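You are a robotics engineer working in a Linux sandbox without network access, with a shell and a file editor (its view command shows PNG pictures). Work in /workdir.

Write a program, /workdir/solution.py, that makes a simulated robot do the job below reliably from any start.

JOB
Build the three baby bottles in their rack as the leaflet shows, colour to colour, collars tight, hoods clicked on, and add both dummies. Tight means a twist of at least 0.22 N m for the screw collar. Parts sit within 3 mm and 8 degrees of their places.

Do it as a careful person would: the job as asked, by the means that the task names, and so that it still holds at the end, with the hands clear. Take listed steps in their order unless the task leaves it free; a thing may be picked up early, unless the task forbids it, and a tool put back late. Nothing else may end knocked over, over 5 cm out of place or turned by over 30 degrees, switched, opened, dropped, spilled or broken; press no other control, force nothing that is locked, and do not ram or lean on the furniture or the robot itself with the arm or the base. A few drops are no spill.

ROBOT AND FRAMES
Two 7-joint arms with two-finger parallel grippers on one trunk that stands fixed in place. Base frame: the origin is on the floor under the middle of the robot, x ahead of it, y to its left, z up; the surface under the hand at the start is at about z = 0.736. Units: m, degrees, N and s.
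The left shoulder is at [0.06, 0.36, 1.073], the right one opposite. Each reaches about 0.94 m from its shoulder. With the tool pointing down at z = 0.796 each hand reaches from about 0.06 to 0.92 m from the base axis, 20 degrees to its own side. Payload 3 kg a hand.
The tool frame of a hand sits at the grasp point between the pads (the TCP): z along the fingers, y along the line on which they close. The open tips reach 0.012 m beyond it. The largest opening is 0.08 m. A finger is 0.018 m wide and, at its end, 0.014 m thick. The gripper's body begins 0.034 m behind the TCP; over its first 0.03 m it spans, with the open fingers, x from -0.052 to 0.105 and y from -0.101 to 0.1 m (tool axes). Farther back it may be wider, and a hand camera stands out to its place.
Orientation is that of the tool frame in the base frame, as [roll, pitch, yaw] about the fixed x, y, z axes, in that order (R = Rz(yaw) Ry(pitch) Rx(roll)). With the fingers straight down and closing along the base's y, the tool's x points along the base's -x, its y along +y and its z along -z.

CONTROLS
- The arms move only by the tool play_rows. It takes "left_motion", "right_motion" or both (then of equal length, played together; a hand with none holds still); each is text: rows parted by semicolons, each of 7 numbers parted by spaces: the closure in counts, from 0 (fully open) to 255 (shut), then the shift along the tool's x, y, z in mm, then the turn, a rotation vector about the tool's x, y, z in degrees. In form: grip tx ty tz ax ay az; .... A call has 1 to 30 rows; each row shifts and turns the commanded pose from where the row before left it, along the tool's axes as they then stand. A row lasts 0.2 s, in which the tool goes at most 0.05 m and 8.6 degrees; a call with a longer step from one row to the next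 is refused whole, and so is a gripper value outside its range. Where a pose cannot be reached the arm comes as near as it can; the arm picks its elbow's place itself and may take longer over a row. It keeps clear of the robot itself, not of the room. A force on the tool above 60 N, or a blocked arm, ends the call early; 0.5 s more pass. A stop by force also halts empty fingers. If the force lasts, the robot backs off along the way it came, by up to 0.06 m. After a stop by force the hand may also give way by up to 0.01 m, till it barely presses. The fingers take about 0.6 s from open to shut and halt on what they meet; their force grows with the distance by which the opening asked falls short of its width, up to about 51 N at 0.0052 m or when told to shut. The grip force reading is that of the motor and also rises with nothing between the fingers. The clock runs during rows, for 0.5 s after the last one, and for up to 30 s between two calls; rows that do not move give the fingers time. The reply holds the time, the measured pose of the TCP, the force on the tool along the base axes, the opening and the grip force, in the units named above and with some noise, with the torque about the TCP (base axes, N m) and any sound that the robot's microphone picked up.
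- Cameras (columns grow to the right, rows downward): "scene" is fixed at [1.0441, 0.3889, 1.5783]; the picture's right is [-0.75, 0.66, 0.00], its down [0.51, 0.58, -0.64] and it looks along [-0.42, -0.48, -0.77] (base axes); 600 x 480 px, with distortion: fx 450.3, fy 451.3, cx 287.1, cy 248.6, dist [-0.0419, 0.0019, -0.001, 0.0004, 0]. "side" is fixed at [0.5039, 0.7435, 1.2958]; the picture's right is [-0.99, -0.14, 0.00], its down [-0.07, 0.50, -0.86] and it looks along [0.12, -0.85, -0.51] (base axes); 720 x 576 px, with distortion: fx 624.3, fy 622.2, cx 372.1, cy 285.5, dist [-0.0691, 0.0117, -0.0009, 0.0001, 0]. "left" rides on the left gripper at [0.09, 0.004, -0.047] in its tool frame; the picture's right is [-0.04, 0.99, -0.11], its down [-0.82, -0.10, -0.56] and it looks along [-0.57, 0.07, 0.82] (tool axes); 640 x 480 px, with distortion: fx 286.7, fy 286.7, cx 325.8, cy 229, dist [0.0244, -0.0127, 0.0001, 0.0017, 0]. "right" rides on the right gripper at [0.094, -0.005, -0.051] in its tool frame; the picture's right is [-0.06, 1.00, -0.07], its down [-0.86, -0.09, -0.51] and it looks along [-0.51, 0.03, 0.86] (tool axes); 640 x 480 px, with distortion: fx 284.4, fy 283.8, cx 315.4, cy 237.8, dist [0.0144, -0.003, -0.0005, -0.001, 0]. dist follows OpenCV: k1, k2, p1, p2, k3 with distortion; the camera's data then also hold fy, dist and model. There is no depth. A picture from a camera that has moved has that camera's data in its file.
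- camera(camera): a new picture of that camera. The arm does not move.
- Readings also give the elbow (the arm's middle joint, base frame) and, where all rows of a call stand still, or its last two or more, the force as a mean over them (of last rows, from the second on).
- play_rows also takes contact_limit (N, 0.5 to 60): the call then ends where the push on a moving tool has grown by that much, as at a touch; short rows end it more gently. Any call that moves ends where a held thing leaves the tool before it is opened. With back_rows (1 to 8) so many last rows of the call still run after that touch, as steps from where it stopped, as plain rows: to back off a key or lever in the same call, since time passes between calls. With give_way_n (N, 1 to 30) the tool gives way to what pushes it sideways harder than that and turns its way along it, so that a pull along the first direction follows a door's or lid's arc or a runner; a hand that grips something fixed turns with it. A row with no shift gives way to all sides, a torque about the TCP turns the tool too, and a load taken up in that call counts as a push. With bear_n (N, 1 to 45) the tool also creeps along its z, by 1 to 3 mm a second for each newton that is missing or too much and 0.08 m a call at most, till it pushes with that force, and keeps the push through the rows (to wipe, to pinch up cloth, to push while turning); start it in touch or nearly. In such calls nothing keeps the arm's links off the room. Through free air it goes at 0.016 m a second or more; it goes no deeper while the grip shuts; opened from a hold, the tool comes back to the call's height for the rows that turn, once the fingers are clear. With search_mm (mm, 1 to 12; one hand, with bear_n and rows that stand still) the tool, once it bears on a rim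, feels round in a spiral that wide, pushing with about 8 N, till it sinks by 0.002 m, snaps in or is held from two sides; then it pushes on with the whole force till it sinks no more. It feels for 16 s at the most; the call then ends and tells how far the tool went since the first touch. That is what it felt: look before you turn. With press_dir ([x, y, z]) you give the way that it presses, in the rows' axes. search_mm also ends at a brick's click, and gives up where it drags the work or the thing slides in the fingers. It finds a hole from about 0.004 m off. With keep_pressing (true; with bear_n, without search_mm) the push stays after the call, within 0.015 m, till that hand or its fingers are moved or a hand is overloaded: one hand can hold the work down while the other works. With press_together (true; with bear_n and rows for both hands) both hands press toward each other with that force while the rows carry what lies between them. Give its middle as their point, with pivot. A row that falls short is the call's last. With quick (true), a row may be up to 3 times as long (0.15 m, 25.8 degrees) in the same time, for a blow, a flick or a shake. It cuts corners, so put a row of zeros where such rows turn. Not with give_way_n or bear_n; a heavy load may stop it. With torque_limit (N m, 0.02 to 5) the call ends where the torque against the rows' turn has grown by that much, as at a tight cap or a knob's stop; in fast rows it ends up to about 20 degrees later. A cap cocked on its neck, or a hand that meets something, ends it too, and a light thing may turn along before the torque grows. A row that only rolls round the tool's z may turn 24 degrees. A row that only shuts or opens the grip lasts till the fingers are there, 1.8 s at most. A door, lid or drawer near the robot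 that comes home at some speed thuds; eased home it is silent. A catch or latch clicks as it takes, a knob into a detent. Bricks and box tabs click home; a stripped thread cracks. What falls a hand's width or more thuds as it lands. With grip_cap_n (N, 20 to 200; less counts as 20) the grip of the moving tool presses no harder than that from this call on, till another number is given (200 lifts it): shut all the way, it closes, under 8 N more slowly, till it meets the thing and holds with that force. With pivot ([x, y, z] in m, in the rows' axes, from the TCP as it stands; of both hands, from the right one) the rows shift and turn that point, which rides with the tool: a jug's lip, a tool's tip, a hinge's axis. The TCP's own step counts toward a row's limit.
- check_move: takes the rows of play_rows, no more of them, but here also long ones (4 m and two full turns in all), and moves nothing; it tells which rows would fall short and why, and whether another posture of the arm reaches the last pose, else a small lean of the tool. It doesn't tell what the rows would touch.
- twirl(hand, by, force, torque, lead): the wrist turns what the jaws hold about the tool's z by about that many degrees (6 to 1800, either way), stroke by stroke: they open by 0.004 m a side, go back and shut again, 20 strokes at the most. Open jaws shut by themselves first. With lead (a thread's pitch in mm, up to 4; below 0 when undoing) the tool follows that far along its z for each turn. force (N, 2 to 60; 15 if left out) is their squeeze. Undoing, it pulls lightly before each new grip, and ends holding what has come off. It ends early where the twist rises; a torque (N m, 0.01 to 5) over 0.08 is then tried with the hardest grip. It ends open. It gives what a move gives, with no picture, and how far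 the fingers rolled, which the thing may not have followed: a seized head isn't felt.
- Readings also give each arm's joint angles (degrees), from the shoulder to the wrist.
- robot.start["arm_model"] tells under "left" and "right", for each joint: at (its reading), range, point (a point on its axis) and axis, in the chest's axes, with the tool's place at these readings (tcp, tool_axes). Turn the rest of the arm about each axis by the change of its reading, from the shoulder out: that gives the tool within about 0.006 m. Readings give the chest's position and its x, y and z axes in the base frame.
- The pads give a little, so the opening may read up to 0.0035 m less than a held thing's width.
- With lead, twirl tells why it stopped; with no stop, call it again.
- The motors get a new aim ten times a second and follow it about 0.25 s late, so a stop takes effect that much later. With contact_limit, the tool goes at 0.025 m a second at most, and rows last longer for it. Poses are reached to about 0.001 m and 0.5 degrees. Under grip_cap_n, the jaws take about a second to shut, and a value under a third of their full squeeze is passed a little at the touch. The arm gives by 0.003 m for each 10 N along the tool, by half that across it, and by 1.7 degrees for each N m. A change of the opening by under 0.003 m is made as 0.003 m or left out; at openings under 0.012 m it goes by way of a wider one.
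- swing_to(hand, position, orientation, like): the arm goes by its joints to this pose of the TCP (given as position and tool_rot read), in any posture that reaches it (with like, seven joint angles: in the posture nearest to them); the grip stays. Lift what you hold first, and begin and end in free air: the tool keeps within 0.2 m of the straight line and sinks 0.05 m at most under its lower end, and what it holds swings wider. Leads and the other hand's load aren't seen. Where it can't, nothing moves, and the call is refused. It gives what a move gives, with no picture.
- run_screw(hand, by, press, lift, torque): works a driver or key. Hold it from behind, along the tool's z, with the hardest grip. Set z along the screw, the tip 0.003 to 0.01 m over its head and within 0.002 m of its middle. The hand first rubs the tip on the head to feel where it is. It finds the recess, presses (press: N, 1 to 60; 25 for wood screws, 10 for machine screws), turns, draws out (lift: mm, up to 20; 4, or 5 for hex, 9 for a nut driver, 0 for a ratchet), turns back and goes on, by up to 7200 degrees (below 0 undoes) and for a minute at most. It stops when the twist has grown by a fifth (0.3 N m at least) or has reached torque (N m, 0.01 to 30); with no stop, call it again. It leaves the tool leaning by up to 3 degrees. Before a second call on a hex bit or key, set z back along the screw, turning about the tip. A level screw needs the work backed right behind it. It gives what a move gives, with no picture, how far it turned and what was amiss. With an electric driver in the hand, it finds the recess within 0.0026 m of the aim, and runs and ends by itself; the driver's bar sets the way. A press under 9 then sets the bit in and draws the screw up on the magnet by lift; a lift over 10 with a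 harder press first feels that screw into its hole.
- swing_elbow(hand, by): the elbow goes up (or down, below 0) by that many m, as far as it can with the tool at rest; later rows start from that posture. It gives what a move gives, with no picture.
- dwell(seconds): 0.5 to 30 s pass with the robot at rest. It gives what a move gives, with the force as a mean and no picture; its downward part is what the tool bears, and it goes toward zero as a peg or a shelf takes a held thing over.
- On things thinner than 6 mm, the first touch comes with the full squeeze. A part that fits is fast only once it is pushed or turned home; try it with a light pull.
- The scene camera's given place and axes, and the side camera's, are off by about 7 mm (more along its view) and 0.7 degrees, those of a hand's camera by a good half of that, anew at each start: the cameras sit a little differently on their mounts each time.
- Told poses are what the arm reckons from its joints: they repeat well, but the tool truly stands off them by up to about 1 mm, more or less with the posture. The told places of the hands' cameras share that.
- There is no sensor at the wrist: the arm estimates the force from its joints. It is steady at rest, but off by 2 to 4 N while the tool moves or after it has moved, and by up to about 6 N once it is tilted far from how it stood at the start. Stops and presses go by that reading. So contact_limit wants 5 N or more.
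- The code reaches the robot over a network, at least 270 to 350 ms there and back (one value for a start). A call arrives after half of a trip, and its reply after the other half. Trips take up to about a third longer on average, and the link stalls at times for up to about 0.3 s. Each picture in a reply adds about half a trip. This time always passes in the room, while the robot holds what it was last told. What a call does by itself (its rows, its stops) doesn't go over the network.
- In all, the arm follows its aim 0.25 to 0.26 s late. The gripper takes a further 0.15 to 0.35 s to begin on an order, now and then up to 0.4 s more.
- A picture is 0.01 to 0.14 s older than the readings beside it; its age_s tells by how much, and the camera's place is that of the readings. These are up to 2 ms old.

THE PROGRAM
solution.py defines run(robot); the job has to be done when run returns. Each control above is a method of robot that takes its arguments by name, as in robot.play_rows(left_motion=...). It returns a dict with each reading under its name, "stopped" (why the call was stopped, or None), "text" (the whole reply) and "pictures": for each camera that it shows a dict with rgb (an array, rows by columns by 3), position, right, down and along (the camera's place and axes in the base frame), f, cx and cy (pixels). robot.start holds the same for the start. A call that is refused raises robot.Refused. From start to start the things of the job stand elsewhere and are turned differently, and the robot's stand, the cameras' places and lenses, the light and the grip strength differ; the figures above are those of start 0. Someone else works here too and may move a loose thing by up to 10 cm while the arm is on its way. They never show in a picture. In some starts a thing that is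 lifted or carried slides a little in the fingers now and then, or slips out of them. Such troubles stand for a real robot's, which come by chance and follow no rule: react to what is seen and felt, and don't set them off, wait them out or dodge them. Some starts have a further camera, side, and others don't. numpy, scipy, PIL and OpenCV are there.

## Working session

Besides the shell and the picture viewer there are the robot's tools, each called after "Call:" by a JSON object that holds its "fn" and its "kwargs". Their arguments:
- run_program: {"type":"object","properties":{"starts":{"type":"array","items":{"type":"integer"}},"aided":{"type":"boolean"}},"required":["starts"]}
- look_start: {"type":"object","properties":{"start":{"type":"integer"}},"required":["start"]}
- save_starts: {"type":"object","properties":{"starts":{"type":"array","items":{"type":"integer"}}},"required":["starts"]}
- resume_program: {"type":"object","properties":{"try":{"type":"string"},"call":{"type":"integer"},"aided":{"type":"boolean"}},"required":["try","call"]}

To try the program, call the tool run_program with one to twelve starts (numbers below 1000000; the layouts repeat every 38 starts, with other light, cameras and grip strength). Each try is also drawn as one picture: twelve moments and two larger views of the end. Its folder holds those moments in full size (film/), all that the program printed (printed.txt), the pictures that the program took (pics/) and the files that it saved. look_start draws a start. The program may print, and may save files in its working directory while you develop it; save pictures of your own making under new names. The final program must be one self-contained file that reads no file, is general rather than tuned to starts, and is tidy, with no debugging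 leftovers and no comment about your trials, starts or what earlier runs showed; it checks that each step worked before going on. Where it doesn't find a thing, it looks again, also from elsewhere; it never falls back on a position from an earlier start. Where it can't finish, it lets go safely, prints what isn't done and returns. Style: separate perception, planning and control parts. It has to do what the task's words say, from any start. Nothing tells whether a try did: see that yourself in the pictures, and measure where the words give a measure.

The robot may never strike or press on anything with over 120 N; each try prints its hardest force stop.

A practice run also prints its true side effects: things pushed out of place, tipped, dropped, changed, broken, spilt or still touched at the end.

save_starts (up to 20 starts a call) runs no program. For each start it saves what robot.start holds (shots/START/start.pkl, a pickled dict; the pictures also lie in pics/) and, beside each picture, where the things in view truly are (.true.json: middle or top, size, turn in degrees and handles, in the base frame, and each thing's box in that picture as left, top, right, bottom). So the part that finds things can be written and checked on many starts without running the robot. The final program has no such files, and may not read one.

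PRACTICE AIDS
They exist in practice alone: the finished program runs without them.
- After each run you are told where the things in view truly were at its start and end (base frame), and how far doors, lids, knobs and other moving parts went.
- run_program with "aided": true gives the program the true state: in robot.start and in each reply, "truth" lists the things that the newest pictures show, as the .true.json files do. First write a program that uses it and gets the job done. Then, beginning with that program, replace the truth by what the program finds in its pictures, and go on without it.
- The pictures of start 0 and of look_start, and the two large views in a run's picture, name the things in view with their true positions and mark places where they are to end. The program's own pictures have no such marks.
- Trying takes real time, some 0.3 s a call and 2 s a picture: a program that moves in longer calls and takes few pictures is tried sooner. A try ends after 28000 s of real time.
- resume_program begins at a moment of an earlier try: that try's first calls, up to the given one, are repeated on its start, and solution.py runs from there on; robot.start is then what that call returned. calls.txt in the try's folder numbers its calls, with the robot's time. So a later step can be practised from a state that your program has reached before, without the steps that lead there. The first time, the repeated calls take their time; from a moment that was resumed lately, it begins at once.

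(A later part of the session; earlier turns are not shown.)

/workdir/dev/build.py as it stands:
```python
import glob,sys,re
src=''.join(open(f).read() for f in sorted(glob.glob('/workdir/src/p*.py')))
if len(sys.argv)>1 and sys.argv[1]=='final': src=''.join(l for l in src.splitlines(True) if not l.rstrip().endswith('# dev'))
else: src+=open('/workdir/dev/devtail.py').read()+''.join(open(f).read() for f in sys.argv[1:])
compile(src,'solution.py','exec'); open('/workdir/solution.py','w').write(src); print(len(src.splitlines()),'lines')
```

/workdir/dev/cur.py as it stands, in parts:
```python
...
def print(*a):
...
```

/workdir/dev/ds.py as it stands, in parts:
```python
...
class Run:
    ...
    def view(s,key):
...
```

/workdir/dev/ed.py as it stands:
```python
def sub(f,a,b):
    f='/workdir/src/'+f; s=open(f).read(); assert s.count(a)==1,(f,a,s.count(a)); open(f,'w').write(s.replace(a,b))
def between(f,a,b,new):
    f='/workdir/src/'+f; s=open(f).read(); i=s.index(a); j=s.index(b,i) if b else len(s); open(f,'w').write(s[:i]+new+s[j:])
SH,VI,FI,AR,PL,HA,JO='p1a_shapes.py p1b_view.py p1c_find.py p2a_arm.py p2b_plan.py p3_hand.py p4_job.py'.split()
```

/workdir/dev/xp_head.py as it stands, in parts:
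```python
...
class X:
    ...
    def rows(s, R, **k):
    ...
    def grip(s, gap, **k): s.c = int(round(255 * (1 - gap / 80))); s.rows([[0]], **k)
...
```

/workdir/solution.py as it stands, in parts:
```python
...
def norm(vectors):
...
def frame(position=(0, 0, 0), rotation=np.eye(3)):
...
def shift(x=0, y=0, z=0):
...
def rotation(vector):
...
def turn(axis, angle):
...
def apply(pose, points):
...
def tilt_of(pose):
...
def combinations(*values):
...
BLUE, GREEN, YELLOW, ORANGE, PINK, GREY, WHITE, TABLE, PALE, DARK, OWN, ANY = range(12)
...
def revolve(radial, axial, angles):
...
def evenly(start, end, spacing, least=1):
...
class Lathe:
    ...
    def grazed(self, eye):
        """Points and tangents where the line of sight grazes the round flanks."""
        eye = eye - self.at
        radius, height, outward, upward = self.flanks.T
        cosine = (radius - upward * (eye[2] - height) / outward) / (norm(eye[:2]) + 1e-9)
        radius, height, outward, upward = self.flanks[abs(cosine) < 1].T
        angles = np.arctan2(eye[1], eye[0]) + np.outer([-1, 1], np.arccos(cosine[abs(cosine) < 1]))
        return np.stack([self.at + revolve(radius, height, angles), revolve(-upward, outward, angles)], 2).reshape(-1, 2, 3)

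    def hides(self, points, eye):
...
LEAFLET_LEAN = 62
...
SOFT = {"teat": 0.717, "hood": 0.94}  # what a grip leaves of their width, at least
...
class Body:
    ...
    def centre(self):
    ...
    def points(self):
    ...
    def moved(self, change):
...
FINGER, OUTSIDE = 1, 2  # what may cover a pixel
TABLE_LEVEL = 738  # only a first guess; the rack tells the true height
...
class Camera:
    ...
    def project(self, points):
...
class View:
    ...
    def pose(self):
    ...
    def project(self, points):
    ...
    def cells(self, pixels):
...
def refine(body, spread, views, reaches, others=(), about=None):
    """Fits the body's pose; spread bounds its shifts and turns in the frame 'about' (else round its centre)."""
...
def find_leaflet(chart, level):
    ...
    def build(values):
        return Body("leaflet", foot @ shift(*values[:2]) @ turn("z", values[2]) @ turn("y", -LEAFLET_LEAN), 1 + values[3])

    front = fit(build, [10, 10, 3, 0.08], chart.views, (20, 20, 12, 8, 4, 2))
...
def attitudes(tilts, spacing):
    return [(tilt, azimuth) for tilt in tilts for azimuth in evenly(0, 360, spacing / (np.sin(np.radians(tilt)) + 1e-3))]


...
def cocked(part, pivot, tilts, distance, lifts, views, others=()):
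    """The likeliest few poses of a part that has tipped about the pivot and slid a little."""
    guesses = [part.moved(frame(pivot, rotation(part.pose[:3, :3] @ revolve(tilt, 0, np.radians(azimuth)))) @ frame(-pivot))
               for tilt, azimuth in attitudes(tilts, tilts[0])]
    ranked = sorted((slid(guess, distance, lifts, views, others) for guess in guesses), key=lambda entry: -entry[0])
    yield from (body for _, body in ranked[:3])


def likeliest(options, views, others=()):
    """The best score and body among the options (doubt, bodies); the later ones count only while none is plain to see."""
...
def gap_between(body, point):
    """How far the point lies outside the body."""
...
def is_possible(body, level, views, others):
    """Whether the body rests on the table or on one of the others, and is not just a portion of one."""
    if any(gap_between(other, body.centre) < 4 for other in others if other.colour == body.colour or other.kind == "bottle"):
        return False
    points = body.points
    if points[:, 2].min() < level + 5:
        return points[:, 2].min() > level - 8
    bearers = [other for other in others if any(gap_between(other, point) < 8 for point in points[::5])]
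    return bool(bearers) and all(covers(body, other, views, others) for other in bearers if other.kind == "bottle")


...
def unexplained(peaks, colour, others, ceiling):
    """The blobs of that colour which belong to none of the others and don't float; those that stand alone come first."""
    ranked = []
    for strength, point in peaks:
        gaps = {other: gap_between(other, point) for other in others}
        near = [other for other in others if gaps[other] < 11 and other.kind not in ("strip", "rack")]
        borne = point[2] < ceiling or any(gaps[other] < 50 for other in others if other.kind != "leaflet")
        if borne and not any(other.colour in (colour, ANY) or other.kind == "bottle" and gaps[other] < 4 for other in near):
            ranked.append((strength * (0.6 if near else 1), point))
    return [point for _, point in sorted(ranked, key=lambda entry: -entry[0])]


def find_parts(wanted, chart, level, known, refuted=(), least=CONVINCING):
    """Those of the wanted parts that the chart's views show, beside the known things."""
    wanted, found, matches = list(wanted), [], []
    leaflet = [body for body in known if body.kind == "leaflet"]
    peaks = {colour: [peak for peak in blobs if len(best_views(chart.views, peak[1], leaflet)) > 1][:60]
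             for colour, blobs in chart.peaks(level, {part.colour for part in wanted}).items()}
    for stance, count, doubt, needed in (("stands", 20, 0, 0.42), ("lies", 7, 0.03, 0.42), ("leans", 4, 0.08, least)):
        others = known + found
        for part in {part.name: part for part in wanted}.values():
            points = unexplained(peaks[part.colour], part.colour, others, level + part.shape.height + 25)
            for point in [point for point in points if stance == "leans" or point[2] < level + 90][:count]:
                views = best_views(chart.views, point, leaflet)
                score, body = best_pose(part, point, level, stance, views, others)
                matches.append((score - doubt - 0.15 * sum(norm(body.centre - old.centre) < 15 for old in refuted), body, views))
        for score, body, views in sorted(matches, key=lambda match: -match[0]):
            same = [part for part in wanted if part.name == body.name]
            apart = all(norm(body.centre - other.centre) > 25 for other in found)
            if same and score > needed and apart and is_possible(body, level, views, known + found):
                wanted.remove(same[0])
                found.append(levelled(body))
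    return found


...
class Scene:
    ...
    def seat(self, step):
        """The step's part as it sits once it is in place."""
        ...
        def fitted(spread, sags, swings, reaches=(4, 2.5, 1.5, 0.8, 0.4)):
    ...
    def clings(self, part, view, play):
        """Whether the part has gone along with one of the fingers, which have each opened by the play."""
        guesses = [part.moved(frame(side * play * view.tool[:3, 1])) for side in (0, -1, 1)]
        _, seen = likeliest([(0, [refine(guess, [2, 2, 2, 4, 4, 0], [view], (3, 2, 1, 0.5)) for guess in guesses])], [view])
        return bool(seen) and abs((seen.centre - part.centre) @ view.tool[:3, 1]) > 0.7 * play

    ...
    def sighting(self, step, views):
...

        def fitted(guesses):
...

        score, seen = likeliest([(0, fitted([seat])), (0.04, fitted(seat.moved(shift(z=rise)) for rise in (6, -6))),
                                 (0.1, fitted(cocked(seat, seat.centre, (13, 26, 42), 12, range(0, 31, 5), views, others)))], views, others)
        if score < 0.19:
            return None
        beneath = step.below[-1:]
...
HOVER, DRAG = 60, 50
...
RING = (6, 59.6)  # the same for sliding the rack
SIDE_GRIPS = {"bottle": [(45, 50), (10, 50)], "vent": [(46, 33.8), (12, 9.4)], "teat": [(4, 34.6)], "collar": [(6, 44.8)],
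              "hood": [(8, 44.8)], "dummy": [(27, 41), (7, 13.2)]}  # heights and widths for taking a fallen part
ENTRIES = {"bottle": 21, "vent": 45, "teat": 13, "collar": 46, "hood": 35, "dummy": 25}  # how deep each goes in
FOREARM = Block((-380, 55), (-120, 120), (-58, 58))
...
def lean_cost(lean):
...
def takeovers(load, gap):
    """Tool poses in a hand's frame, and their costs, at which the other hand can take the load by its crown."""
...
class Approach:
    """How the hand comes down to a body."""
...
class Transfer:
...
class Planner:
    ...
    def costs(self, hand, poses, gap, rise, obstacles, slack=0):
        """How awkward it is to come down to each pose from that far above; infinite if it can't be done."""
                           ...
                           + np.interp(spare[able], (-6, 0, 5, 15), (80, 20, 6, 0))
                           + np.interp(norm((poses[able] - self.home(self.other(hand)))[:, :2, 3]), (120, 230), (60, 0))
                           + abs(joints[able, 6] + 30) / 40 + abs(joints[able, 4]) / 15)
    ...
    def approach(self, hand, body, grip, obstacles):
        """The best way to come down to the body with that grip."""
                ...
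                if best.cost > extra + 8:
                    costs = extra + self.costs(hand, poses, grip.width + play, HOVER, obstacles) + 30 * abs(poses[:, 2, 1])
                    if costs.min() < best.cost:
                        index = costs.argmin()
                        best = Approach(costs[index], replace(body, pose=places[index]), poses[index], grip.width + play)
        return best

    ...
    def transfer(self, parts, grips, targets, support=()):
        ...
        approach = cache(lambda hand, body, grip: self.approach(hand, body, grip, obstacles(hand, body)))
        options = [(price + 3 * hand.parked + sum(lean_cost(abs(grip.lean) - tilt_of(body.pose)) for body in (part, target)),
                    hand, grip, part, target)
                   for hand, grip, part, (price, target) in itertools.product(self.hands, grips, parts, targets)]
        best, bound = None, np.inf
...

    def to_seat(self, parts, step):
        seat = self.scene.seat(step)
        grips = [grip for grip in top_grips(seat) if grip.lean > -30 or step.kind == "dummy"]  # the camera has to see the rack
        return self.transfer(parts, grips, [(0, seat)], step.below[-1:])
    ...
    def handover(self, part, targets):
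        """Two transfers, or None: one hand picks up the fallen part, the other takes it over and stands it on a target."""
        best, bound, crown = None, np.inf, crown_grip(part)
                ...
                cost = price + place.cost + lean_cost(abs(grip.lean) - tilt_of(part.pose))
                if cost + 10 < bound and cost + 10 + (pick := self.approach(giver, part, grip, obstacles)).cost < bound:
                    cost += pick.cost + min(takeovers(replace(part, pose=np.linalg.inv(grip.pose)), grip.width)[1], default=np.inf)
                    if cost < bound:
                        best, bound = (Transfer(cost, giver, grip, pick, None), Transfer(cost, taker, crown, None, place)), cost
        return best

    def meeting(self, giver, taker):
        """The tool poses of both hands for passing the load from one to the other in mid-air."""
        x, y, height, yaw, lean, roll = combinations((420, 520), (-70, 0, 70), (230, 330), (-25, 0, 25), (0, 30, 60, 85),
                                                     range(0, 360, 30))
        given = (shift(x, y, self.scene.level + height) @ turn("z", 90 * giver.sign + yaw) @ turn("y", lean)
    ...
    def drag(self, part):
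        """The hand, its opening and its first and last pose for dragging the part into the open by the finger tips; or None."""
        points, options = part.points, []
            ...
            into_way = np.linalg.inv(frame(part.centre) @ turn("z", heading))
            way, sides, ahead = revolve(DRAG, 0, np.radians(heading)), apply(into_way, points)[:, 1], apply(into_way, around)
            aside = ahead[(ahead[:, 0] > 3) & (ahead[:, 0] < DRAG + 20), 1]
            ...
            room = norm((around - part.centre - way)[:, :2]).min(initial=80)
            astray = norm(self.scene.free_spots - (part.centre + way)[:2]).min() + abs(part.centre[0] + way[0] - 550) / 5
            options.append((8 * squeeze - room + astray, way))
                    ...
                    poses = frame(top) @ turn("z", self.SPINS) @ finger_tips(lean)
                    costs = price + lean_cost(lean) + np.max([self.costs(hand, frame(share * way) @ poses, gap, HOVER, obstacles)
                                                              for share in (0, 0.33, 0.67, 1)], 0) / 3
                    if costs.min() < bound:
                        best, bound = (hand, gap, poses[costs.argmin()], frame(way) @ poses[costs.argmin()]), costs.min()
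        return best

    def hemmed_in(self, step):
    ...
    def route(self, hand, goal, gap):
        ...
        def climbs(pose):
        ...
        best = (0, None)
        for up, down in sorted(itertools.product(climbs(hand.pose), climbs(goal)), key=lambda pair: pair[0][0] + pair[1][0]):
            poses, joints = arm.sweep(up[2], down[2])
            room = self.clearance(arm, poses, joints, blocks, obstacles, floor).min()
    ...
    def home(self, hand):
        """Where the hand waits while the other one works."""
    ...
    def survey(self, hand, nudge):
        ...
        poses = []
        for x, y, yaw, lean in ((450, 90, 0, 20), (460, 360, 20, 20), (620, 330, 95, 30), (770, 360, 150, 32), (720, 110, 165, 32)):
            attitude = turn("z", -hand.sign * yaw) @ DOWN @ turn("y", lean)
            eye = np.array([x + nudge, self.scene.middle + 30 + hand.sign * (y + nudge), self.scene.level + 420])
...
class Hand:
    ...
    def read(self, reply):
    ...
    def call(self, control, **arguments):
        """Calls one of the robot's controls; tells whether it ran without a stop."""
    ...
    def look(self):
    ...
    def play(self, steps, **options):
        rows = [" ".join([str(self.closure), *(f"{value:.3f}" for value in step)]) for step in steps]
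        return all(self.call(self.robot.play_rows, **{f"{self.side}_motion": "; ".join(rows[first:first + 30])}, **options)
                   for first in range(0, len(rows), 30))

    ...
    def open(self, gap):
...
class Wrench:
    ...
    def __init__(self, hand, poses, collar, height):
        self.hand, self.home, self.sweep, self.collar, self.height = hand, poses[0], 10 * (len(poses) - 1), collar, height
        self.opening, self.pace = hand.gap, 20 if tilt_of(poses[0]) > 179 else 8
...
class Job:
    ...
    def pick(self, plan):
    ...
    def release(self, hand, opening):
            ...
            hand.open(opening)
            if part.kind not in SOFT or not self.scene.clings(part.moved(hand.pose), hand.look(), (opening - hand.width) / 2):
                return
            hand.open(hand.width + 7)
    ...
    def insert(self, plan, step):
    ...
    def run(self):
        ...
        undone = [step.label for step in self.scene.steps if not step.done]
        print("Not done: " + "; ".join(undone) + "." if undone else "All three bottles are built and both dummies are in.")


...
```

```bash
cd /workdir; cat src/p1b_view.py
```

```text
# ----------------------------------------------------------------------------------------------
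# Perception
# ----------------------------------------------------------------------------------------------

CHROMAS = np.float32([(-0.46, -0.29), (-0.22, 0.33), (0.4, 0.45), (0.39, 0.27), (0.23, -0.1), (-0.11, -0.045),
                      (0, 0), (-0.32, -0.03)])  # from BLUE to TABLE, under white light
CONVINCING = 0.28  # the likeness from which a thing counts as seen
FINGER, OUTSIDE = 1, 2  # what may cover a pixel
TABLE_LEVEL = 738  # only a first guess; the rack tells the true height


def camera_pose(picture):
    return frame(1000 * np.array(picture["position"]),
                 squared_up(np.array([picture["right"], picture["down"], picture["along"]]).T))


def chroma(rgb):
    """Hue and saturation as a point in a plane."""
    return rgb @ np.float32([[1, 0], [-0.5, 0.866], [-0.5, -0.866]]) / (rgb.max(-1, keepdims=True) + 8)


def sample(image, pixels):
    count = pixels.size // 2
    sheet = np.resize(np.float32(pixels), (count // 64 + 1, 64, 2))
    values = cv2.remap(image, sheet, None, cv2.INTER_CUBIC, borderMode=cv2.BORDER_REPLICATE)
    return values.reshape(-1, 3)[:count].reshape(pixels.shape[:-1] + (3,))


class Camera:
    """A hand camera; its true mount and its colour cast are measured on the rack."""

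    def __init__(self, picture, tool):
        self.told_mount = self.mount = np.linalg.inv(tool) @ camera_pose(picture)
        self.focal = np.array([picture["f"], picture.get("fy", picture["f"])])
        self.middle = np.array([picture["cx"], picture["cy"]])
        self.distortion = np.array(picture.get("dist", np.zeros(5)))
        self.size = np.array(picture["rgb"].shape[1::-1])
        self.gains, self.chromas = np.ones(3, np.float32), CHROMAS.copy()

    def balance(self, white, table):
        self.gains = np.float32(white.mean() / white)
        shades = chroma(table * self.gains)
        self.chromas[TABLE] = np.median(shades[shades[:, 0] <= np.percentile(shades[:, 0], 50)], 0)

    def classify(self, image):
        """For each pixel, how likely each colour from BLUE to DARK is, from 0 to 255."""
        steps = np.arange(-100, 101) / 100
        likelihood = np.exp(-norm(combinations(steps, steps).T[:, None] - self.chromas) / 0.025)
        chances = likelihood / (likelihood.sum(1, keepdims=True) + 3e-5)
        chances = np.column_stack([chances, chances[:, GREY] + chances[:, WHITE]]).reshape(201, 201, -1)
        shade, value = np.int32(100.5 + 100 * chroma(image * self.gains)), image.max(-1)
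        dark = (2.5 - 4 * value / np.median(value)).clip(0, 1)
        return np.dstack([np.uint8(255 * chances)[shade[..., 0], shade[..., 1]], np.uint8(255 * dark)])

    def project(self, points):
        flat = points[..., :2] / np.maximum(points[..., 2:], 1)
        square = np.minimum((flat ** 2).sum(-1, keepdims=True), 2.5)
        radial, skew = self.distortion[:2], self.distortion[[3, 2]]
        stretch = 1 + square * (radial[0] + square * radial[1]) + 2 * (flat.clip(-2, 2) @ skew)[..., None]
        return (flat * stretch + square * skew) * self.focal + self.middle


def edge_layers(image):
    """For each pixel, how clearly an edge runs in each of twelve directions, from 0 to 255."""
    right, down = (cv2.Sobel(image, -1, *order, scale=0.25) for order in ((1, 0), (0, 1)))
    xx, xy, yy = (product.sum(-1) for product in (right * right, right * down, down * down))
    layers, grain = [], 25 + 3 * np.median(xx + yy)
    for cosine, sine in np.float32(revolve(1, 0, np.arange(12) * np.pi / 12)[:, :2]):
        along = xx * cosine ** 2 + 2 * xy * cosine * sine + yy * sine ** 2
        layers.append(np.uint8(255 * ((xx + yy - 4 * along) / (xx + yy + 2 * along + grain)).clip(0, 1)))
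    return np.dstack(layers)


class View:
    def __init__(self, camera, picture, gap):
        self.camera, self.gap, self.fingers = camera, gap, hand_blocks(gap)[:5]
        self.tool = camera_pose(picture) @ np.linalg.inv(camera.told_mount)
        self.image = cv2.GaussianBlur(np.float32(picture["rgb"]), (0, 0), 0.7)
        self.edges = edge_layers(self.image)
        self.develop()

    def develop(self):
        """Works out what depends on the camera's calibration: the colours, and what the fingers cover."""
        self.paints = self.camera.classify(self.image)
        self.covered = np.pad(np.zeros(self.camera.size[::-1] - 8, np.uint8), 4, constant_values=OUTSIDE)
        for block in self.fingers:
            corners = apply(np.linalg.inv(self.camera.mount), combinations(*(block.spans + [-1, 1])).T)
            cv2.fillConvexPoly(self.covered[4:-4, 4:-4], cv2.convexHull(np.int32(self.camera.project(corners) - 4)), FINGER)

    @property
    def pose(self):
        return self.tool @ self.camera.mount

    @property
    def eye(self):
        return self.pose[:3, 3]

    def project(self, points):
        pose = self.pose
        return self.camera.project((points - pose[:3, 3]) @ pose[:3, :3])

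    def cells(self, pixels):
        cells = (pixels + 0.5).clip(0, self.camera.size - 1).astype(int)
        return cells[..., 1], cells[..., 0]

    def shows(self, points, others=()):
        cover = self.covered[self.cells(self.project(points))]
        shown, in_hand = cover == 0, (cover == FINGER) & (norm(points - self.tool[:3, 3]) < 45)
        if in_hand.any():
            local = apply(np.linalg.inv(self.tool), points[in_hand])
            shown[in_hand] = ~np.any([block.hides(local, self.camera.mount[:3, 3]) for block in self.fingers], 0)
        for other in others:
            shown[shown] = ~other.hides(points[shown], self.eye)
        return shown

    def colours(self, points):
        return sample(self.image, self.project(points)).clip(0)

    def pixels_per_mm(self, point):
        return self.camera.focal[0] / max(30, (point - self.eye) @ self.pose[:3, 2])

    def outline(self, body, others):
        outline = body.shape.outline(body.local(self.eye))
        return outline[:, self.shows(apply(body.placing, outline[0]), others)]

    def edges_along(self, outline, slide=0):
        """For each outline point, slid by that many pixels: how clearly the picture has that edge, from 0 to 1."""
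        pixels, ahead = self.project(outline)
        directions = np.round(np.arctan2(*(ahead - pixels).T[::-1]) * 12 / np.pi).astype(int) % 12
        return self.edges[(*self.cells(pixels + slide), directions)] / np.float32(255)

    def edges_near(self, outline, reach):
        """For each outline point: the nearest edge in the picture, its normal and its weight."""
        pixels, ahead = self.project(outline)
        along = unit(ahead - pixels)
        normals = along[:, ::-1] * [1, -1]
        offsets = np.arange(-np.ceil(2 * reach + 1.5), np.ceil(2 * reach + 1.5) + 0.1, 0.5)
        line = pixels[:, None] + offsets[:, None] * normals[:, None]
        profile = sum(sample(self.image, line + aside * along[:, None]) for aside in (-1, 0, 1)) / 3
        slope = norm(profile[:, 2:] - profile[:, :-2])
        before, here, after = slope[:, :-2], slope[:, 1:-1], slope[:, 2:]
        merit = (here >= before) * (here > after) * here / (here + 8) * np.exp(-(offsets[2:-2] / reach) ** 2 / 2)
        best = np.arange(len(pixels)), merit.argmax(1)
        bend = np.minimum(before[best] - 2 * here[best] + after[best], -1e-3)
        offset = offsets[2:-2][best[1]] + (0.25 * (before[best] - after[best]) / bend).clip(-0.5, 0.5)
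        return pixels + offset[:, None] * normals, normals, (merit[best] > 0) / (1 + 36 / (here[best] ** 2 + 1e-6))


def fit(build, spread, views, reaches, others=()):
    """The body build(values) whose outline lies best on the pictures' edges.

    The values are expected within about +-spread; reaches tells, round by round, how far to seek an edge.
    """
    spread = np.array(spread, float)
    values, nudges = np.zeros(len(spread)), np.diag(spread)[spread > 0]
    for reach in reaches:
        body, sights, trust, width = build(values), [], [], []
        for view in views:
            outline = view.outline(body, others)
            if outline.shape[1] > 8:
                pixels = max(1, reach * view.pixels_per_mm(body.centre))
                edges, normals, weights = view.edges_near(apply(body.placing, outline), pixels)
                sights.append((view, outline[0], edges, normals))
                trust.extend(weights)
                width.extend([pixels / 2] * len(weights))
        if not sights:
            break

        def misses(trial):
            placing = build(trial).placing
            return np.concatenate([((view.project(apply(placing, points)) - edges) * normals).sum(1)
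                                   for view, points, edges, normals in sights])

        miss = misses(values)
        slopes = np.array([misses(values + nudge / 100) - miss for nudge in nudges]) * 100
        step = np.zeros(len(nudges))
        for _ in range(4):
            weighted = slopes * trust / (1 + ((miss + step @ slopes) / width) ** 2)
            step = -np.linalg.solve(weighted @ slopes.T + 5 * np.eye(len(step)),
                                    weighted @ miss + 5 * values[spread > 0] / spread[spread > 0])
        values = values + step @ nudges
    return build(values)


def refine(body, spread, views, reaches, others=(), about=None):
    """Fits the body's pose; spread bounds its shifts and turns in the frame 'about' (else round its centre)."""
    about = frame(body.centre) if about is None else about
    back = np.linalg.inv(about)
    return fit(lambda values: body.moved(about @ motion(values) @ back), spread, views, reaches, others)


def edge_match(body, views, others=(), shifts=np.zeros(3)):
    """The share of the body's outline that runs along edges in the pictures."""
    right, total = 0, 20
    for view in views:
        outline = apply(body.placing, view.outline(body, others))
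        slide = view.project(body.centre + shifts) - view.project(body.centre)
        right += view.edges_along(outline, slide[..., None, :]).sum(-1)
        total += outline.shape[1]
    return right / total


def exposure(body, views, others):
    """The share of the body's outline that nothing hides."""
    return np.mean([view.outline(body, others).size / body.shape.outline(body.local(view.eye)).size for view in views])


def covers(body, beneath, views, others):
    """Whether the edges that only the body has show more clearly than those which it would hide on the thing beneath."""
    own, hidden = [0], [0]
    for view in views:
        upper, lower = (apply(thing.placing, view.outline(thing, [other for other in others if other is not thing]))
                        for thing in (body, beneath))
        apart = norm(view.project(upper[0])[:, None] - view.project(lower[0])) > 2 * view.pixels_per_mm(body.centre)
        own.extend(view.edges_along(upper[:, apart.all(1)]))
        hidden.extend(view.edges_along(lower[:, apart.all(0) & body.hides(lower[0], view.eye)]))
    note(" covers", body.name, np.mean(own), np.mean(hidden))  # dev
    return np.mean(own) > 1.2 * np.mean(hidden)


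def paint_match(body, views, others=(), shifts=np.zeros(3)):
    """The share of the body's visible skin that has its proper colour; small patches count for more."""
    right, total, points = 0, 1e-6, body.points
    paints = np.where(body.shape.paints == OWN, body.colour, body.shape.paints)
    for view in views:
        facing = (body.shape.normals * unit(body.local(view.eye) - body.shape.points)).sum(1)
        seen = np.flatnonzero((facing > 0.1) & (paints != ANY))
        seen = seen[view.shows(points[seen], [body, *others])]
        weights = facing[seen] / np.sqrt(np.bincount(paints[seen], facing[seen])[paints[seen]] + 3)
        slide = view.project(body.centre + shifts) - view.project(body.centre)
        right += view.paints[(*view.cells(view.project(points[seen]) + slide[..., None, :]), paints[seen])] @ weights / 255
        total += weights.sum()
    if body.kind == "bottle":  # its see-through band pales when seen aslant, and doesn't show at all from above
        return np.sqrt((right + 0.5) / (total + 1))
    return right / total


def likeness(body, views, others=(), shifts=np.zeros(3)):
    return edge_match(body, views, others, shifts) * paint_match(body, views, others, shifts)


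def slid(body, distance, lifts, views, others=()):
    """The likeness and the body after it is slid, and raised by one of the lifts, to where it matches best."""
    steps = np.arange(-distance, distance + 0.1, 2)
    shifts = combinations(steps, steps, lifts).T
    scores = likeness(body, views, others, shifts)
    return scores.max(), body.moved(frame(shifts[scores.argmax()]))


class Chart:
    """What several views agree on over a patch of the table."""
    CELL = 5

    def __init__(self, views, middle, half_sizes):
        self.views = views
        self.cells = np.stack(np.meshgrid(*[at + np.arange(-half, half + 1, self.CELL)
                                            for at, half in zip(middle, half_sizes)], indexing="ij"), -1)

    def votes(self, level):
        """For each cell at that height: the votes for each colour, and how many views cast them."""
        points = np.insert(self.cells.reshape(-1, 2), 2, level, 1)
        votes, voters = np.zeros((len(points), DARK + 1)), np.zeros(len(points))
        for view in self.views:
            shown = np.flatnonzero(norm(points - view.eye) < 640)
            shown = shown[view.shows(points[shown])]
            votes[shown] += view.paints[view.cells(view.project(points[shown]))] / 255
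            voters[shown] += 1
        return votes.reshape(self.cells.shape[:2] + (-1,)), voters.reshape(self.cells.shape[:2] + (1,))

    def colours(self, level):
        votes, voters = self.votes(level)
        return votes / (voters + 0.5)

    def bare(self, level):
        """1 where some view has seen the bare table."""
        votes, voters = self.votes(level)
        return (votes[..., TABLE] / (0.6 + 0.25 * voters[..., 0])).clip(0, 1)

    def best_place(self, marks, yaws, level):
        """The pose at which the marks (layer, points) gather the most."""
        best = []
        for yaw in yaws:
            score = 0
            for layer, points in marks:
                stencil = np.zeros((121, 121))
                np.add.at(stencil, tuple(np.int32(apply(turn("z", yaw), points)[:, :2].T / self.CELL + 60.5)), 1)
                score = score + cv2.filter2D(layer, -1, stencil / len(points), borderType=cv2.BORDER_CONSTANT)
            best.append((score.max(), yaw, *self.cells.reshape(-1, 2)[score.argmax()]))
        _, yaw, x, y = max(best)
        return shift(x, y, level) @ turn("z", yaw)

    def peaks(self, level, colours):
        """For each of these colours, the strength and place of its blobs, the strongest first."""
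        heights = level + np.arange(8, 165, 11)
        layers, peaks = [np.float32(self.colours(height)) for height in heights if colours], {}
        for colour in colours:
            blobs = ndimage.gaussian_filter(np.dstack([layer[..., colour] for layer in layers]),
                                            (2.2, 2.2, 0.4) if colour <= YELLOW else (1.5, 1.5, 0.4))
            tops = np.argwhere((blobs == ndimage.maximum_filter(blobs, (7, 7, 5))) & (blobs > 0.18))
            peaks[colour] = sorted(((blobs[row, column, layer], np.append(self.cells[row, column], heights[layer]))
                                    for row, column, layer in tops), key=lambda peak: -peak[0])
        return peaks


def patch(x_span, y_span):
    return combinations(evenly(*x_span, 5), evenly(*y_span, 5), [0]).T


def border(half_length, half_width):
    points = patch((-half_length - 15, half_length + 15), (-half_width - 15, half_width + 15))
    return points[(abs(points[:, :2]) > [half_length, half_width]).any(1)]


def spot_rack(chart, level):
    plate, rings = chart.colours(level + PLATE), chart.colours(level + 20)
    marks = [(rings[..., colour], at + revolve(np.array([[24], [28], [32]]), 0, np.arange(40) / 6.37).reshape(-1, 3))
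             for colour, at in RINGS.items()]
    marks += [(plate[..., WHITE], patch((-115, 115), (-55, -10))), (plate[..., TABLE], border(135, 66))]
    return Body("rack", chart.best_place(marks, range(0, 360, 5), level))


def resized(body, values):
    return replace(body, pose=body.pose @ shift(*values[:3]) @ turn("z", values[3]), scale=body.scale + values[4])


def calibrate(rack, views, cameras):
    """Fits the rack's pose and size together with the cameras' mounts; the best of several first guesses wins."""
    def build(guess, values):
        for camera, change in zip(cameras, values[5:].reshape(-1, 6)):
            camera.mount = camera.told_mount @ motion(change)
        return resized(guess, values)

    views, results = [view for view in views if norm(view.eye - rack.centre) < 540], []
    for level, scale in [(rack.pose[2, 3], rack.scale), *itertools.product((TABLE_LEVEL - 7, TABLE_LEVEL + 9), (0.95, 1.06))]:
        guess = replace(rack.moved(shift(z=level - rack.pose[2, 3])), scale=scale)
        fitted = fit(partial(build, guess), [10, 10, 10, 4, 0.06] + [4, 4, 6, 0.5, 0.5, 0.5] * len(cameras), views,
                     (9, 9, 6, 6, 4, 3, 2, 1.5, 1, 1))
        results.append((edge_match(fitted, views), fitted, [camera.mount for camera in cameras]))
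    _, rack, mounts = max(results, key=lambda result: result[0])
    note(" calibrated", rack.centre, rack.scale, np.array([100 * result[0] for result in results]))  # dev
    for camera, mount in zip(cameras, mounts):
        camera.mount = mount
    return rack
```

```bash
cd /workdir/dev; cp ../solution.py /tmp/before.py; cat > /tmp/w.py <<'E'
import sys; sys.path.insert(0,'/workdir/dev')
from ed import *
sub(SH,'''        return np.stack([self.at + revolve(radius, height, angles), revolve(-upward, outward, angles)], 2).reshape(-1, 2, 3)''',
'''        return np.stack([self.at + revolve(radius, height, angles),
                         revolve(-upward, outward, angles)], 2).reshape(-1, 2, 3)''')
sub(VI,'''            cv2.fillConvexPoly(self.covered[4:-4, 4:-4], cv2.convexHull(np.int32(self.camera.project(corners) - 4)), FINGER)''',
'''            cv2.fillConvexPoly(self.covered[4:-4, 4:-4], cv2.convexHull(np.int32(self.camera.project(corners) - 4)),
                               FINGER)''')
sub(VI,'''"""Whether the edges that only the body has show more clearly than those which it would hide on the thing beneath."""''',
'''"""Whether the body's own edges show more clearly than those which it would hide on the thing beneath."""''')
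sub(VI,'''        right += view.paints[(*view.cells(view.project(points[seen]) + slide[..., None, :]), paints[seen])] @ weights / 255''',
'''        right += (view.paints[(*view.cells(view.project(points[seen]) + slide[..., None, :]), paints[seen])]
                  @ weights / 255)''')
sub(VI,'''    for level, scale in [(rack.pose[2, 3], rack.scale), *itertools.product((TABLE_LEVEL - 7, TABLE_LEVEL + 9), (0.95, 1.06))]:''',
'''    for level, scale in [(rack.pose[2, 3], rack.scale),
                         *itertools.product((TABLE_LEVEL - 7, TABLE_LEVEL + 9), (0.95, 1.06))]:''')
sub(FI,'''        return Body("leaflet", foot @ shift(*values[:2]) @ turn("z", values[2]) @ turn("y", -LEAFLET_LEAN), 1 + values[3])''',
'''        return Body("leaflet", foot @ shift(*values[:2]) @ turn("z", values[2]) @ turn("y", -LEAFLET_LEAN),
                    1 + values[3])''')
sub(FI,'''    return [(tilt, azimuth) for tilt in tilts for azimuth in evenly(0, 360, spacing / (np.sin(np.radians(tilt)) + 1e-3))]''',
'''    return [(tilt, azimuth) for tilt in tilts
            for azimuth in evenly(0, 360, spacing / (np.sin(np.radians(tilt)) + 1e-3))]''')
sub(FI,'''    guesses = [part.moved(frame(pivot, rotation(part.pose[:3, :3] @ revolve(tilt, 0, np.radians(azimuth)))) @ frame(-pivot))
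               for tilt, azimuth in attitudes(tilts, tilts[0])]''',
'''    guesses = [part.moved(frame(pivot, rotation(part.pose[:3, :3] @ revolve(tilt, 0, np.radians(azimuth))))
                          @ frame(-pivot)) for tilt, azimuth in attitudes(tilts, tilts[0])]''')
sub(FI,'''    if any(gap_between(other, body.centre) < 4 for other in others if other.colour == body.colour or other.kind == "bottle"):''',
'''    if any(gap_between(other, body.centre) < 4
           for other in others if other.colour == body.colour or other.kind == "bottle"):''')
sub(FI,'''"""The blobs of that colour which belong to none of the others and don't float; those that stand alone come first."""''',
'''"""The blobs of that colour which belong to none of the others and don't float; lone ones come first."""''')
sub(FI,'''        if borne and not any(other.colour in (colour, ANY) or other.kind == "bottle" and gaps[other] < 4 for other in near):''',
'''        if borne and not any(other.colour in (colour, ANY) or other.kind == "bottle" and gaps[other] < 4
                             for other in near):''')
sub(FI,'''                matches.append((score - doubt - 0.15 * sum(norm(body.centre - old.centre) < 15 for old in refuted), body, views))''',
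'''                matches.append((score - doubt - 0.15 * sum(norm(body.centre - old.centre) < 15 for old in refuted),
                                body, views))''')
sub(FI,'''        _, seen = likeliest([(0, [refine(guess, [2, 2, 2, 4, 4, 0], [view], (3, 2, 1, 0.5)) for guess in guesses])], [view])''',
'''        _, seen = likeliest([(0, [refine(guess, [2, 2, 2, 4, 4, 0], [view], (3, 2, 1, 0.5))
                                  for guess in guesses])], [view])''')
sub(FI,'''        score, seen = likeliest([(0, fitted([seat])), (0.04, fitted(seat.moved(shift(z=rise)) for rise in (6, -6))),
                                 (0.1, fitted(cocked(seat, seat.centre, (13, 26, 42), 12, range(0, 31, 5), views, others)))], views, others)''',
'''        score, seen = likeliest([
            (0, fitted([seat])),
            (0.04, fitted(seat.moved(shift(z=rise)) for rise in (6, -6))),
            (0.1, fitted(cocked(seat, seat.centre, (13, 26, 42), 12, range(0, 31, 5), views, others)))], views, others)''')
sub(AR,'''SIDE_GRIPS = {"bottle": [(45, 50), (10, 50)], "vent": [(46, 33.8), (12, 9.4)], "teat": [(4, 34.6)], "collar": [(6, 44.8)],
              "hood": [(8, 44.8)], "dummy": [(27, 41), (7, 13.2)]}  # heights and widths for taking a fallen part''',
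'''SIDE_GRIPS = {"bottle": [(45, 50), (10, 50)], "vent": [(46, 33.8), (12, 9.4)], "teat": [(4, 34.6)],
              "collar": [(6, 44.8)], "hood": [(8, 44.8)],
              "dummy": [(27, 41), (7, 13.2)]}  # heights and widths for taking a fallen part''')
sub(PL,'''                           + np.interp(norm((poses[able] - self.home(self.other(hand)))[:, :2, 3]), (120, 230), (60, 0))''',
'''                           + np.interp(norm((poses[able] - self.home(self.other(hand)))[:, :2, 3]), (120, 230), (60, 0))''')
sub(PL,'''                    costs = extra + self.costs(hand, poses, grip.width + play, HOVER, obstacles) + 30 * abs(poses[:, 2, 1])''',
'''                    costs = (extra + self.costs(hand, poses, grip.width + play, HOVER, obstacles)
                             + 30 * abs(poses[:, 2, 1]))''')
sub(PL,'''                        best = Approach(costs[index], replace(body, pose=places[index]), poses[index], grip.width + play)''',
'''                        best = Approach(costs[index], replace(body, pose=places[index]), poses[index],
                                        grip.width + play)''')
sub(PL,'''        options = [(price + 3 * hand.parked + sum(lean_cost(abs(grip.lean) - tilt_of(body.pose)) for body in (part, target)),
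''','''        options = [(price + 3 * hand.parked
                    + sum(lean_cost(abs(grip.lean) - tilt_of(body.pose)) for body in (part, target)),
''')
sub(PL,'''    def to_seat(self, parts, step):
''','''    def to_seat(self, parts, step):
        """The best transfer of one of the parts to the step's seat that keeps the rack in view, or None."""
''')
sub(PL,'''  # the camera has to see the rack''','')
sub(PL,'''                if cost + 10 < bound and cost + 10 + (pick := self.approach(giver, part, grip, obstacles)).cost < bound:
                    cost += pick.cost + min(takeovers(replace(part, pose=np.linalg.inv(grip.pose)), grip.width)[1], default=np.inf)
                    if cost < bound:
                        best, bound = (Transfer(cost, giver, grip, pick, None), Transfer(cost, taker, crown, None, place)), cost''',
'''                if cost + 10 < bound and cost + 10 + (pick := self.approach(giver, part, grip, obstacles)).cost < bound:
                    cost += pick.cost + min(takeovers(replace(part, pose=np.linalg.inv(grip.pose)), grip.width)[1],
                                            default=np.inf)
                    if cost < bound:
                        best, bound = (Transfer(cost, giver, grip, pick, None),
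                                       Transfer(cost, taker, crown, None, place)), cost''')
sub(PL,'''"""Two transfers, or None: one hand picks up the fallen part, the other takes it over and stands it on a target."""''',
'''"""Two transfers, or None: one hand picks up the fallen part, the other takes it and stands it on a target."""''')
sub(PL,'''        x, y, height, yaw, lean, roll = combinations((420, 520), (-70, 0, 70), (230, 330), (-25, 0, 25), (0, 30, 60, 85),
                                                     range(0, 360, 30))''',
'''        x, y, height, yaw, lean, roll = combinations((420, 520), (-70, 0, 70), (230, 330), (-25, 0, 25),
                                                     (0, 30, 60, 85), range(0, 360, 30))''')
sub(PL,'''"""The hand, its opening and its first and last pose for dragging the part into the open by the finger tips; or None."""''',
'''"""The hand, its opening and its first and last pose for dragging the part into the open; or None."""''')
sub(PL,'''            way, sides, ahead = revolve(DRAG, 0, np.radians(heading)), apply(into_way, points)[:, 1], apply(into_way, around)''',
'''            way, sides, ahead = (revolve(DRAG, 0, np.radians(heading)), apply(into_way, points)[:, 1],
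                                 apply(into_way, around))''')
sub(PL,'''            astray = norm(self.scene.free_spots - (part.centre + way)[:2]).min() + abs(part.centre[0] + way[0] - 550) / 5''',
'''            astray = (norm(self.scene.free_spots - (part.centre + way)[:2]).min()
                      + abs(part.centre[0] + way[0] - 550) / 5)''')
sub(PL,'''                    costs = price + lean_cost(lean) + np.max([self.costs(hand, frame(share * way) @ poses, gap, HOVER, obstacles)
                                                              for share in (0, 0.33, 0.67, 1)], 0) / 3
                    if costs.min() < bound:
                        best, bound = (hand, gap, poses[costs.argmin()], frame(way) @ poses[costs.argmin()]), costs.min()''',
'''                    costs = price + lean_cost(lean) + np.max(
                        [self.costs(hand, frame(share * way) @ poses, gap, HOVER, obstacles)
                         for share in (0, 0.33, 0.67, 1)], 0) / 3
                    if costs.min() < bound:
                        best, bound = ((hand, gap, poses[costs.argmin()], frame(way) @ poses[costs.argmin()]),
                                       costs.min())''')
sub(PL,'''        for up, down in sorted(itertools.product(climbs(hand.pose), climbs(goal)), key=lambda pair: pair[0][0] + pair[1][0]):''',
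'''        for up, down in sorted(itertools.product(climbs(hand.pose), climbs(goal)),
                               key=lambda pair: pair[0][0] + pair[1][0]):''')
sub(PL,'''        for x, y, yaw, lean in ((450, 90, 0, 20), (460, 360, 20, 20), (620, 330, 95, 30), (770, 360, 150, 32), (720, 110, 165, 32)):''',
'''        for x, y, yaw, lean in ((450, 90, 0, 20), (460, 360, 20, 20), (620, 330, 95, 30), (770, 360, 150, 32),
                                (720, 110, 165, 32)):''')
sub(HA,'''        return all(self.call(self.robot.play_rows, **{f"{self.side}_motion": "; ".join(rows[first:first + 30])}, **options)
                   for first in range(0, len(rows), 30))''',
'''        return all(self.call(self.robot.play_rows, **{f"{self.side}_motion": "; ".join(rows[first:first + 30])},
                             **options) for first in range(0, len(rows), 30))''')
sub(HA,'''        self.hand, self.home, self.sweep, self.collar, self.height = hand, poses[0], 10 * (len(poses) - 1), collar, height''',
'''        self.hand, self.collar, self.height = hand, collar, height
        self.home, self.sweep = poses[0], 10 * (len(poses) - 1)''')
sub(JO,'''            if part.kind not in SOFT or not self.scene.clings(part.moved(hand.pose), hand.look(), (opening - hand.width) / 2):''',
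'''            if part.kind not in SOFT or not self.scene.clings(part.moved(hand.pose), hand.look(),
                                                              (opening - hand.width) / 2):''')
sub(JO,'''        print("Not done: " + "; ".join(undone) + "." if undone else "All three bottles are built and both dummies are in.")''',
'''        print("Not done: " + "; ".join(undone) + "." if undone else
              "All three bottles are built and both dummies are in.")''')
E
python3 /tmp/w.py && python3 build.py final; cd ..; awk 'length>120 {print NR": "length": "$0}' solution.py; python3 - <<'E'
import ast,difflib
a=ast.unparse(ast.parse(open('/tmp/before.py').read())).splitlines(); b=ast.unparse(ast.parse(open('/workdir/solution.py').read())).splitlines()
for l in difflib.unified_diff(a,b,n=0,lineterm=''):
    if not l.startswith('@@'): print(l[:150])
E
```

```text
2070 lines
729: 122:     """The best score and body among the options (doubt, bodies); the later ones count only while none is plain to see."""
1294: 124:                 best, bound = Transfer(cost, hand, grip, approach(hand, part, grip), approach(hand, target, grip)), cost - 3
--- 
+++ 
-    """Whether the edges that only the body has show more clearly than those which it would hide on the thing beneath."""
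+    """Whether the body's own edges show more clearly than those which it would hide on the thing beneath."""
-    """The blobs of that colour which belong to none of the others and don't float; those that stand alone come first."""
+    """The blobs of that colour which belong to none of the others and don't float; lone ones come first."""
+        """The best transfer of one of the parts to the step's seat that keeps the rack in view, or None."""
-        """Two transfers, or None: one hand picks up the fallen part, the other takes it over and stands it on a target."""
+        """Two transfers, or None: one hand picks up the fallen part, the other takes it and stands it on a target."""
-        """The hand, its opening and its first and last pose for dragging the part into the open by the finger tips; or None."""
+        """The hand, its opening and its first and last pose for dragging the part into the open; or None."""
-        self.hand, self.home, self.sweep, self.collar, self.height = (hand, poses[0], 10 * (len(poses) - 1), collar, height)
+        self.hand, self.collar, self.height = (hand, collar, height)
+        self.home, self.sweep = (poses[0], 10 * (len(poses) - 1))
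```

```bash
cd /workdir/dev; cat > /tmp/w2.py <<'E'
import sys; sys.path.insert(0,'/workdir/dev')
from ed import *
sub(FI,'''the later ones count only while none is plain to see.''','''later ones count only while none is plain to see.''')
sub(PL,'''                best, bound = Transfer(cost, hand, grip, approach(hand, part, grip), approach(hand, target, grip)), cost - 3''',
'''                best = Transfer(cost, hand, grip, approach(hand, part, grip), approach(hand, target, grip))
                bound = cost - 3''')
E
python3 /tmp/w2.py && python3 build.py final; cd ..; awk 'length>120' solution.py | wc -l; cp solution.py dev/final_039.py
```

```text
2071 lines
0
```

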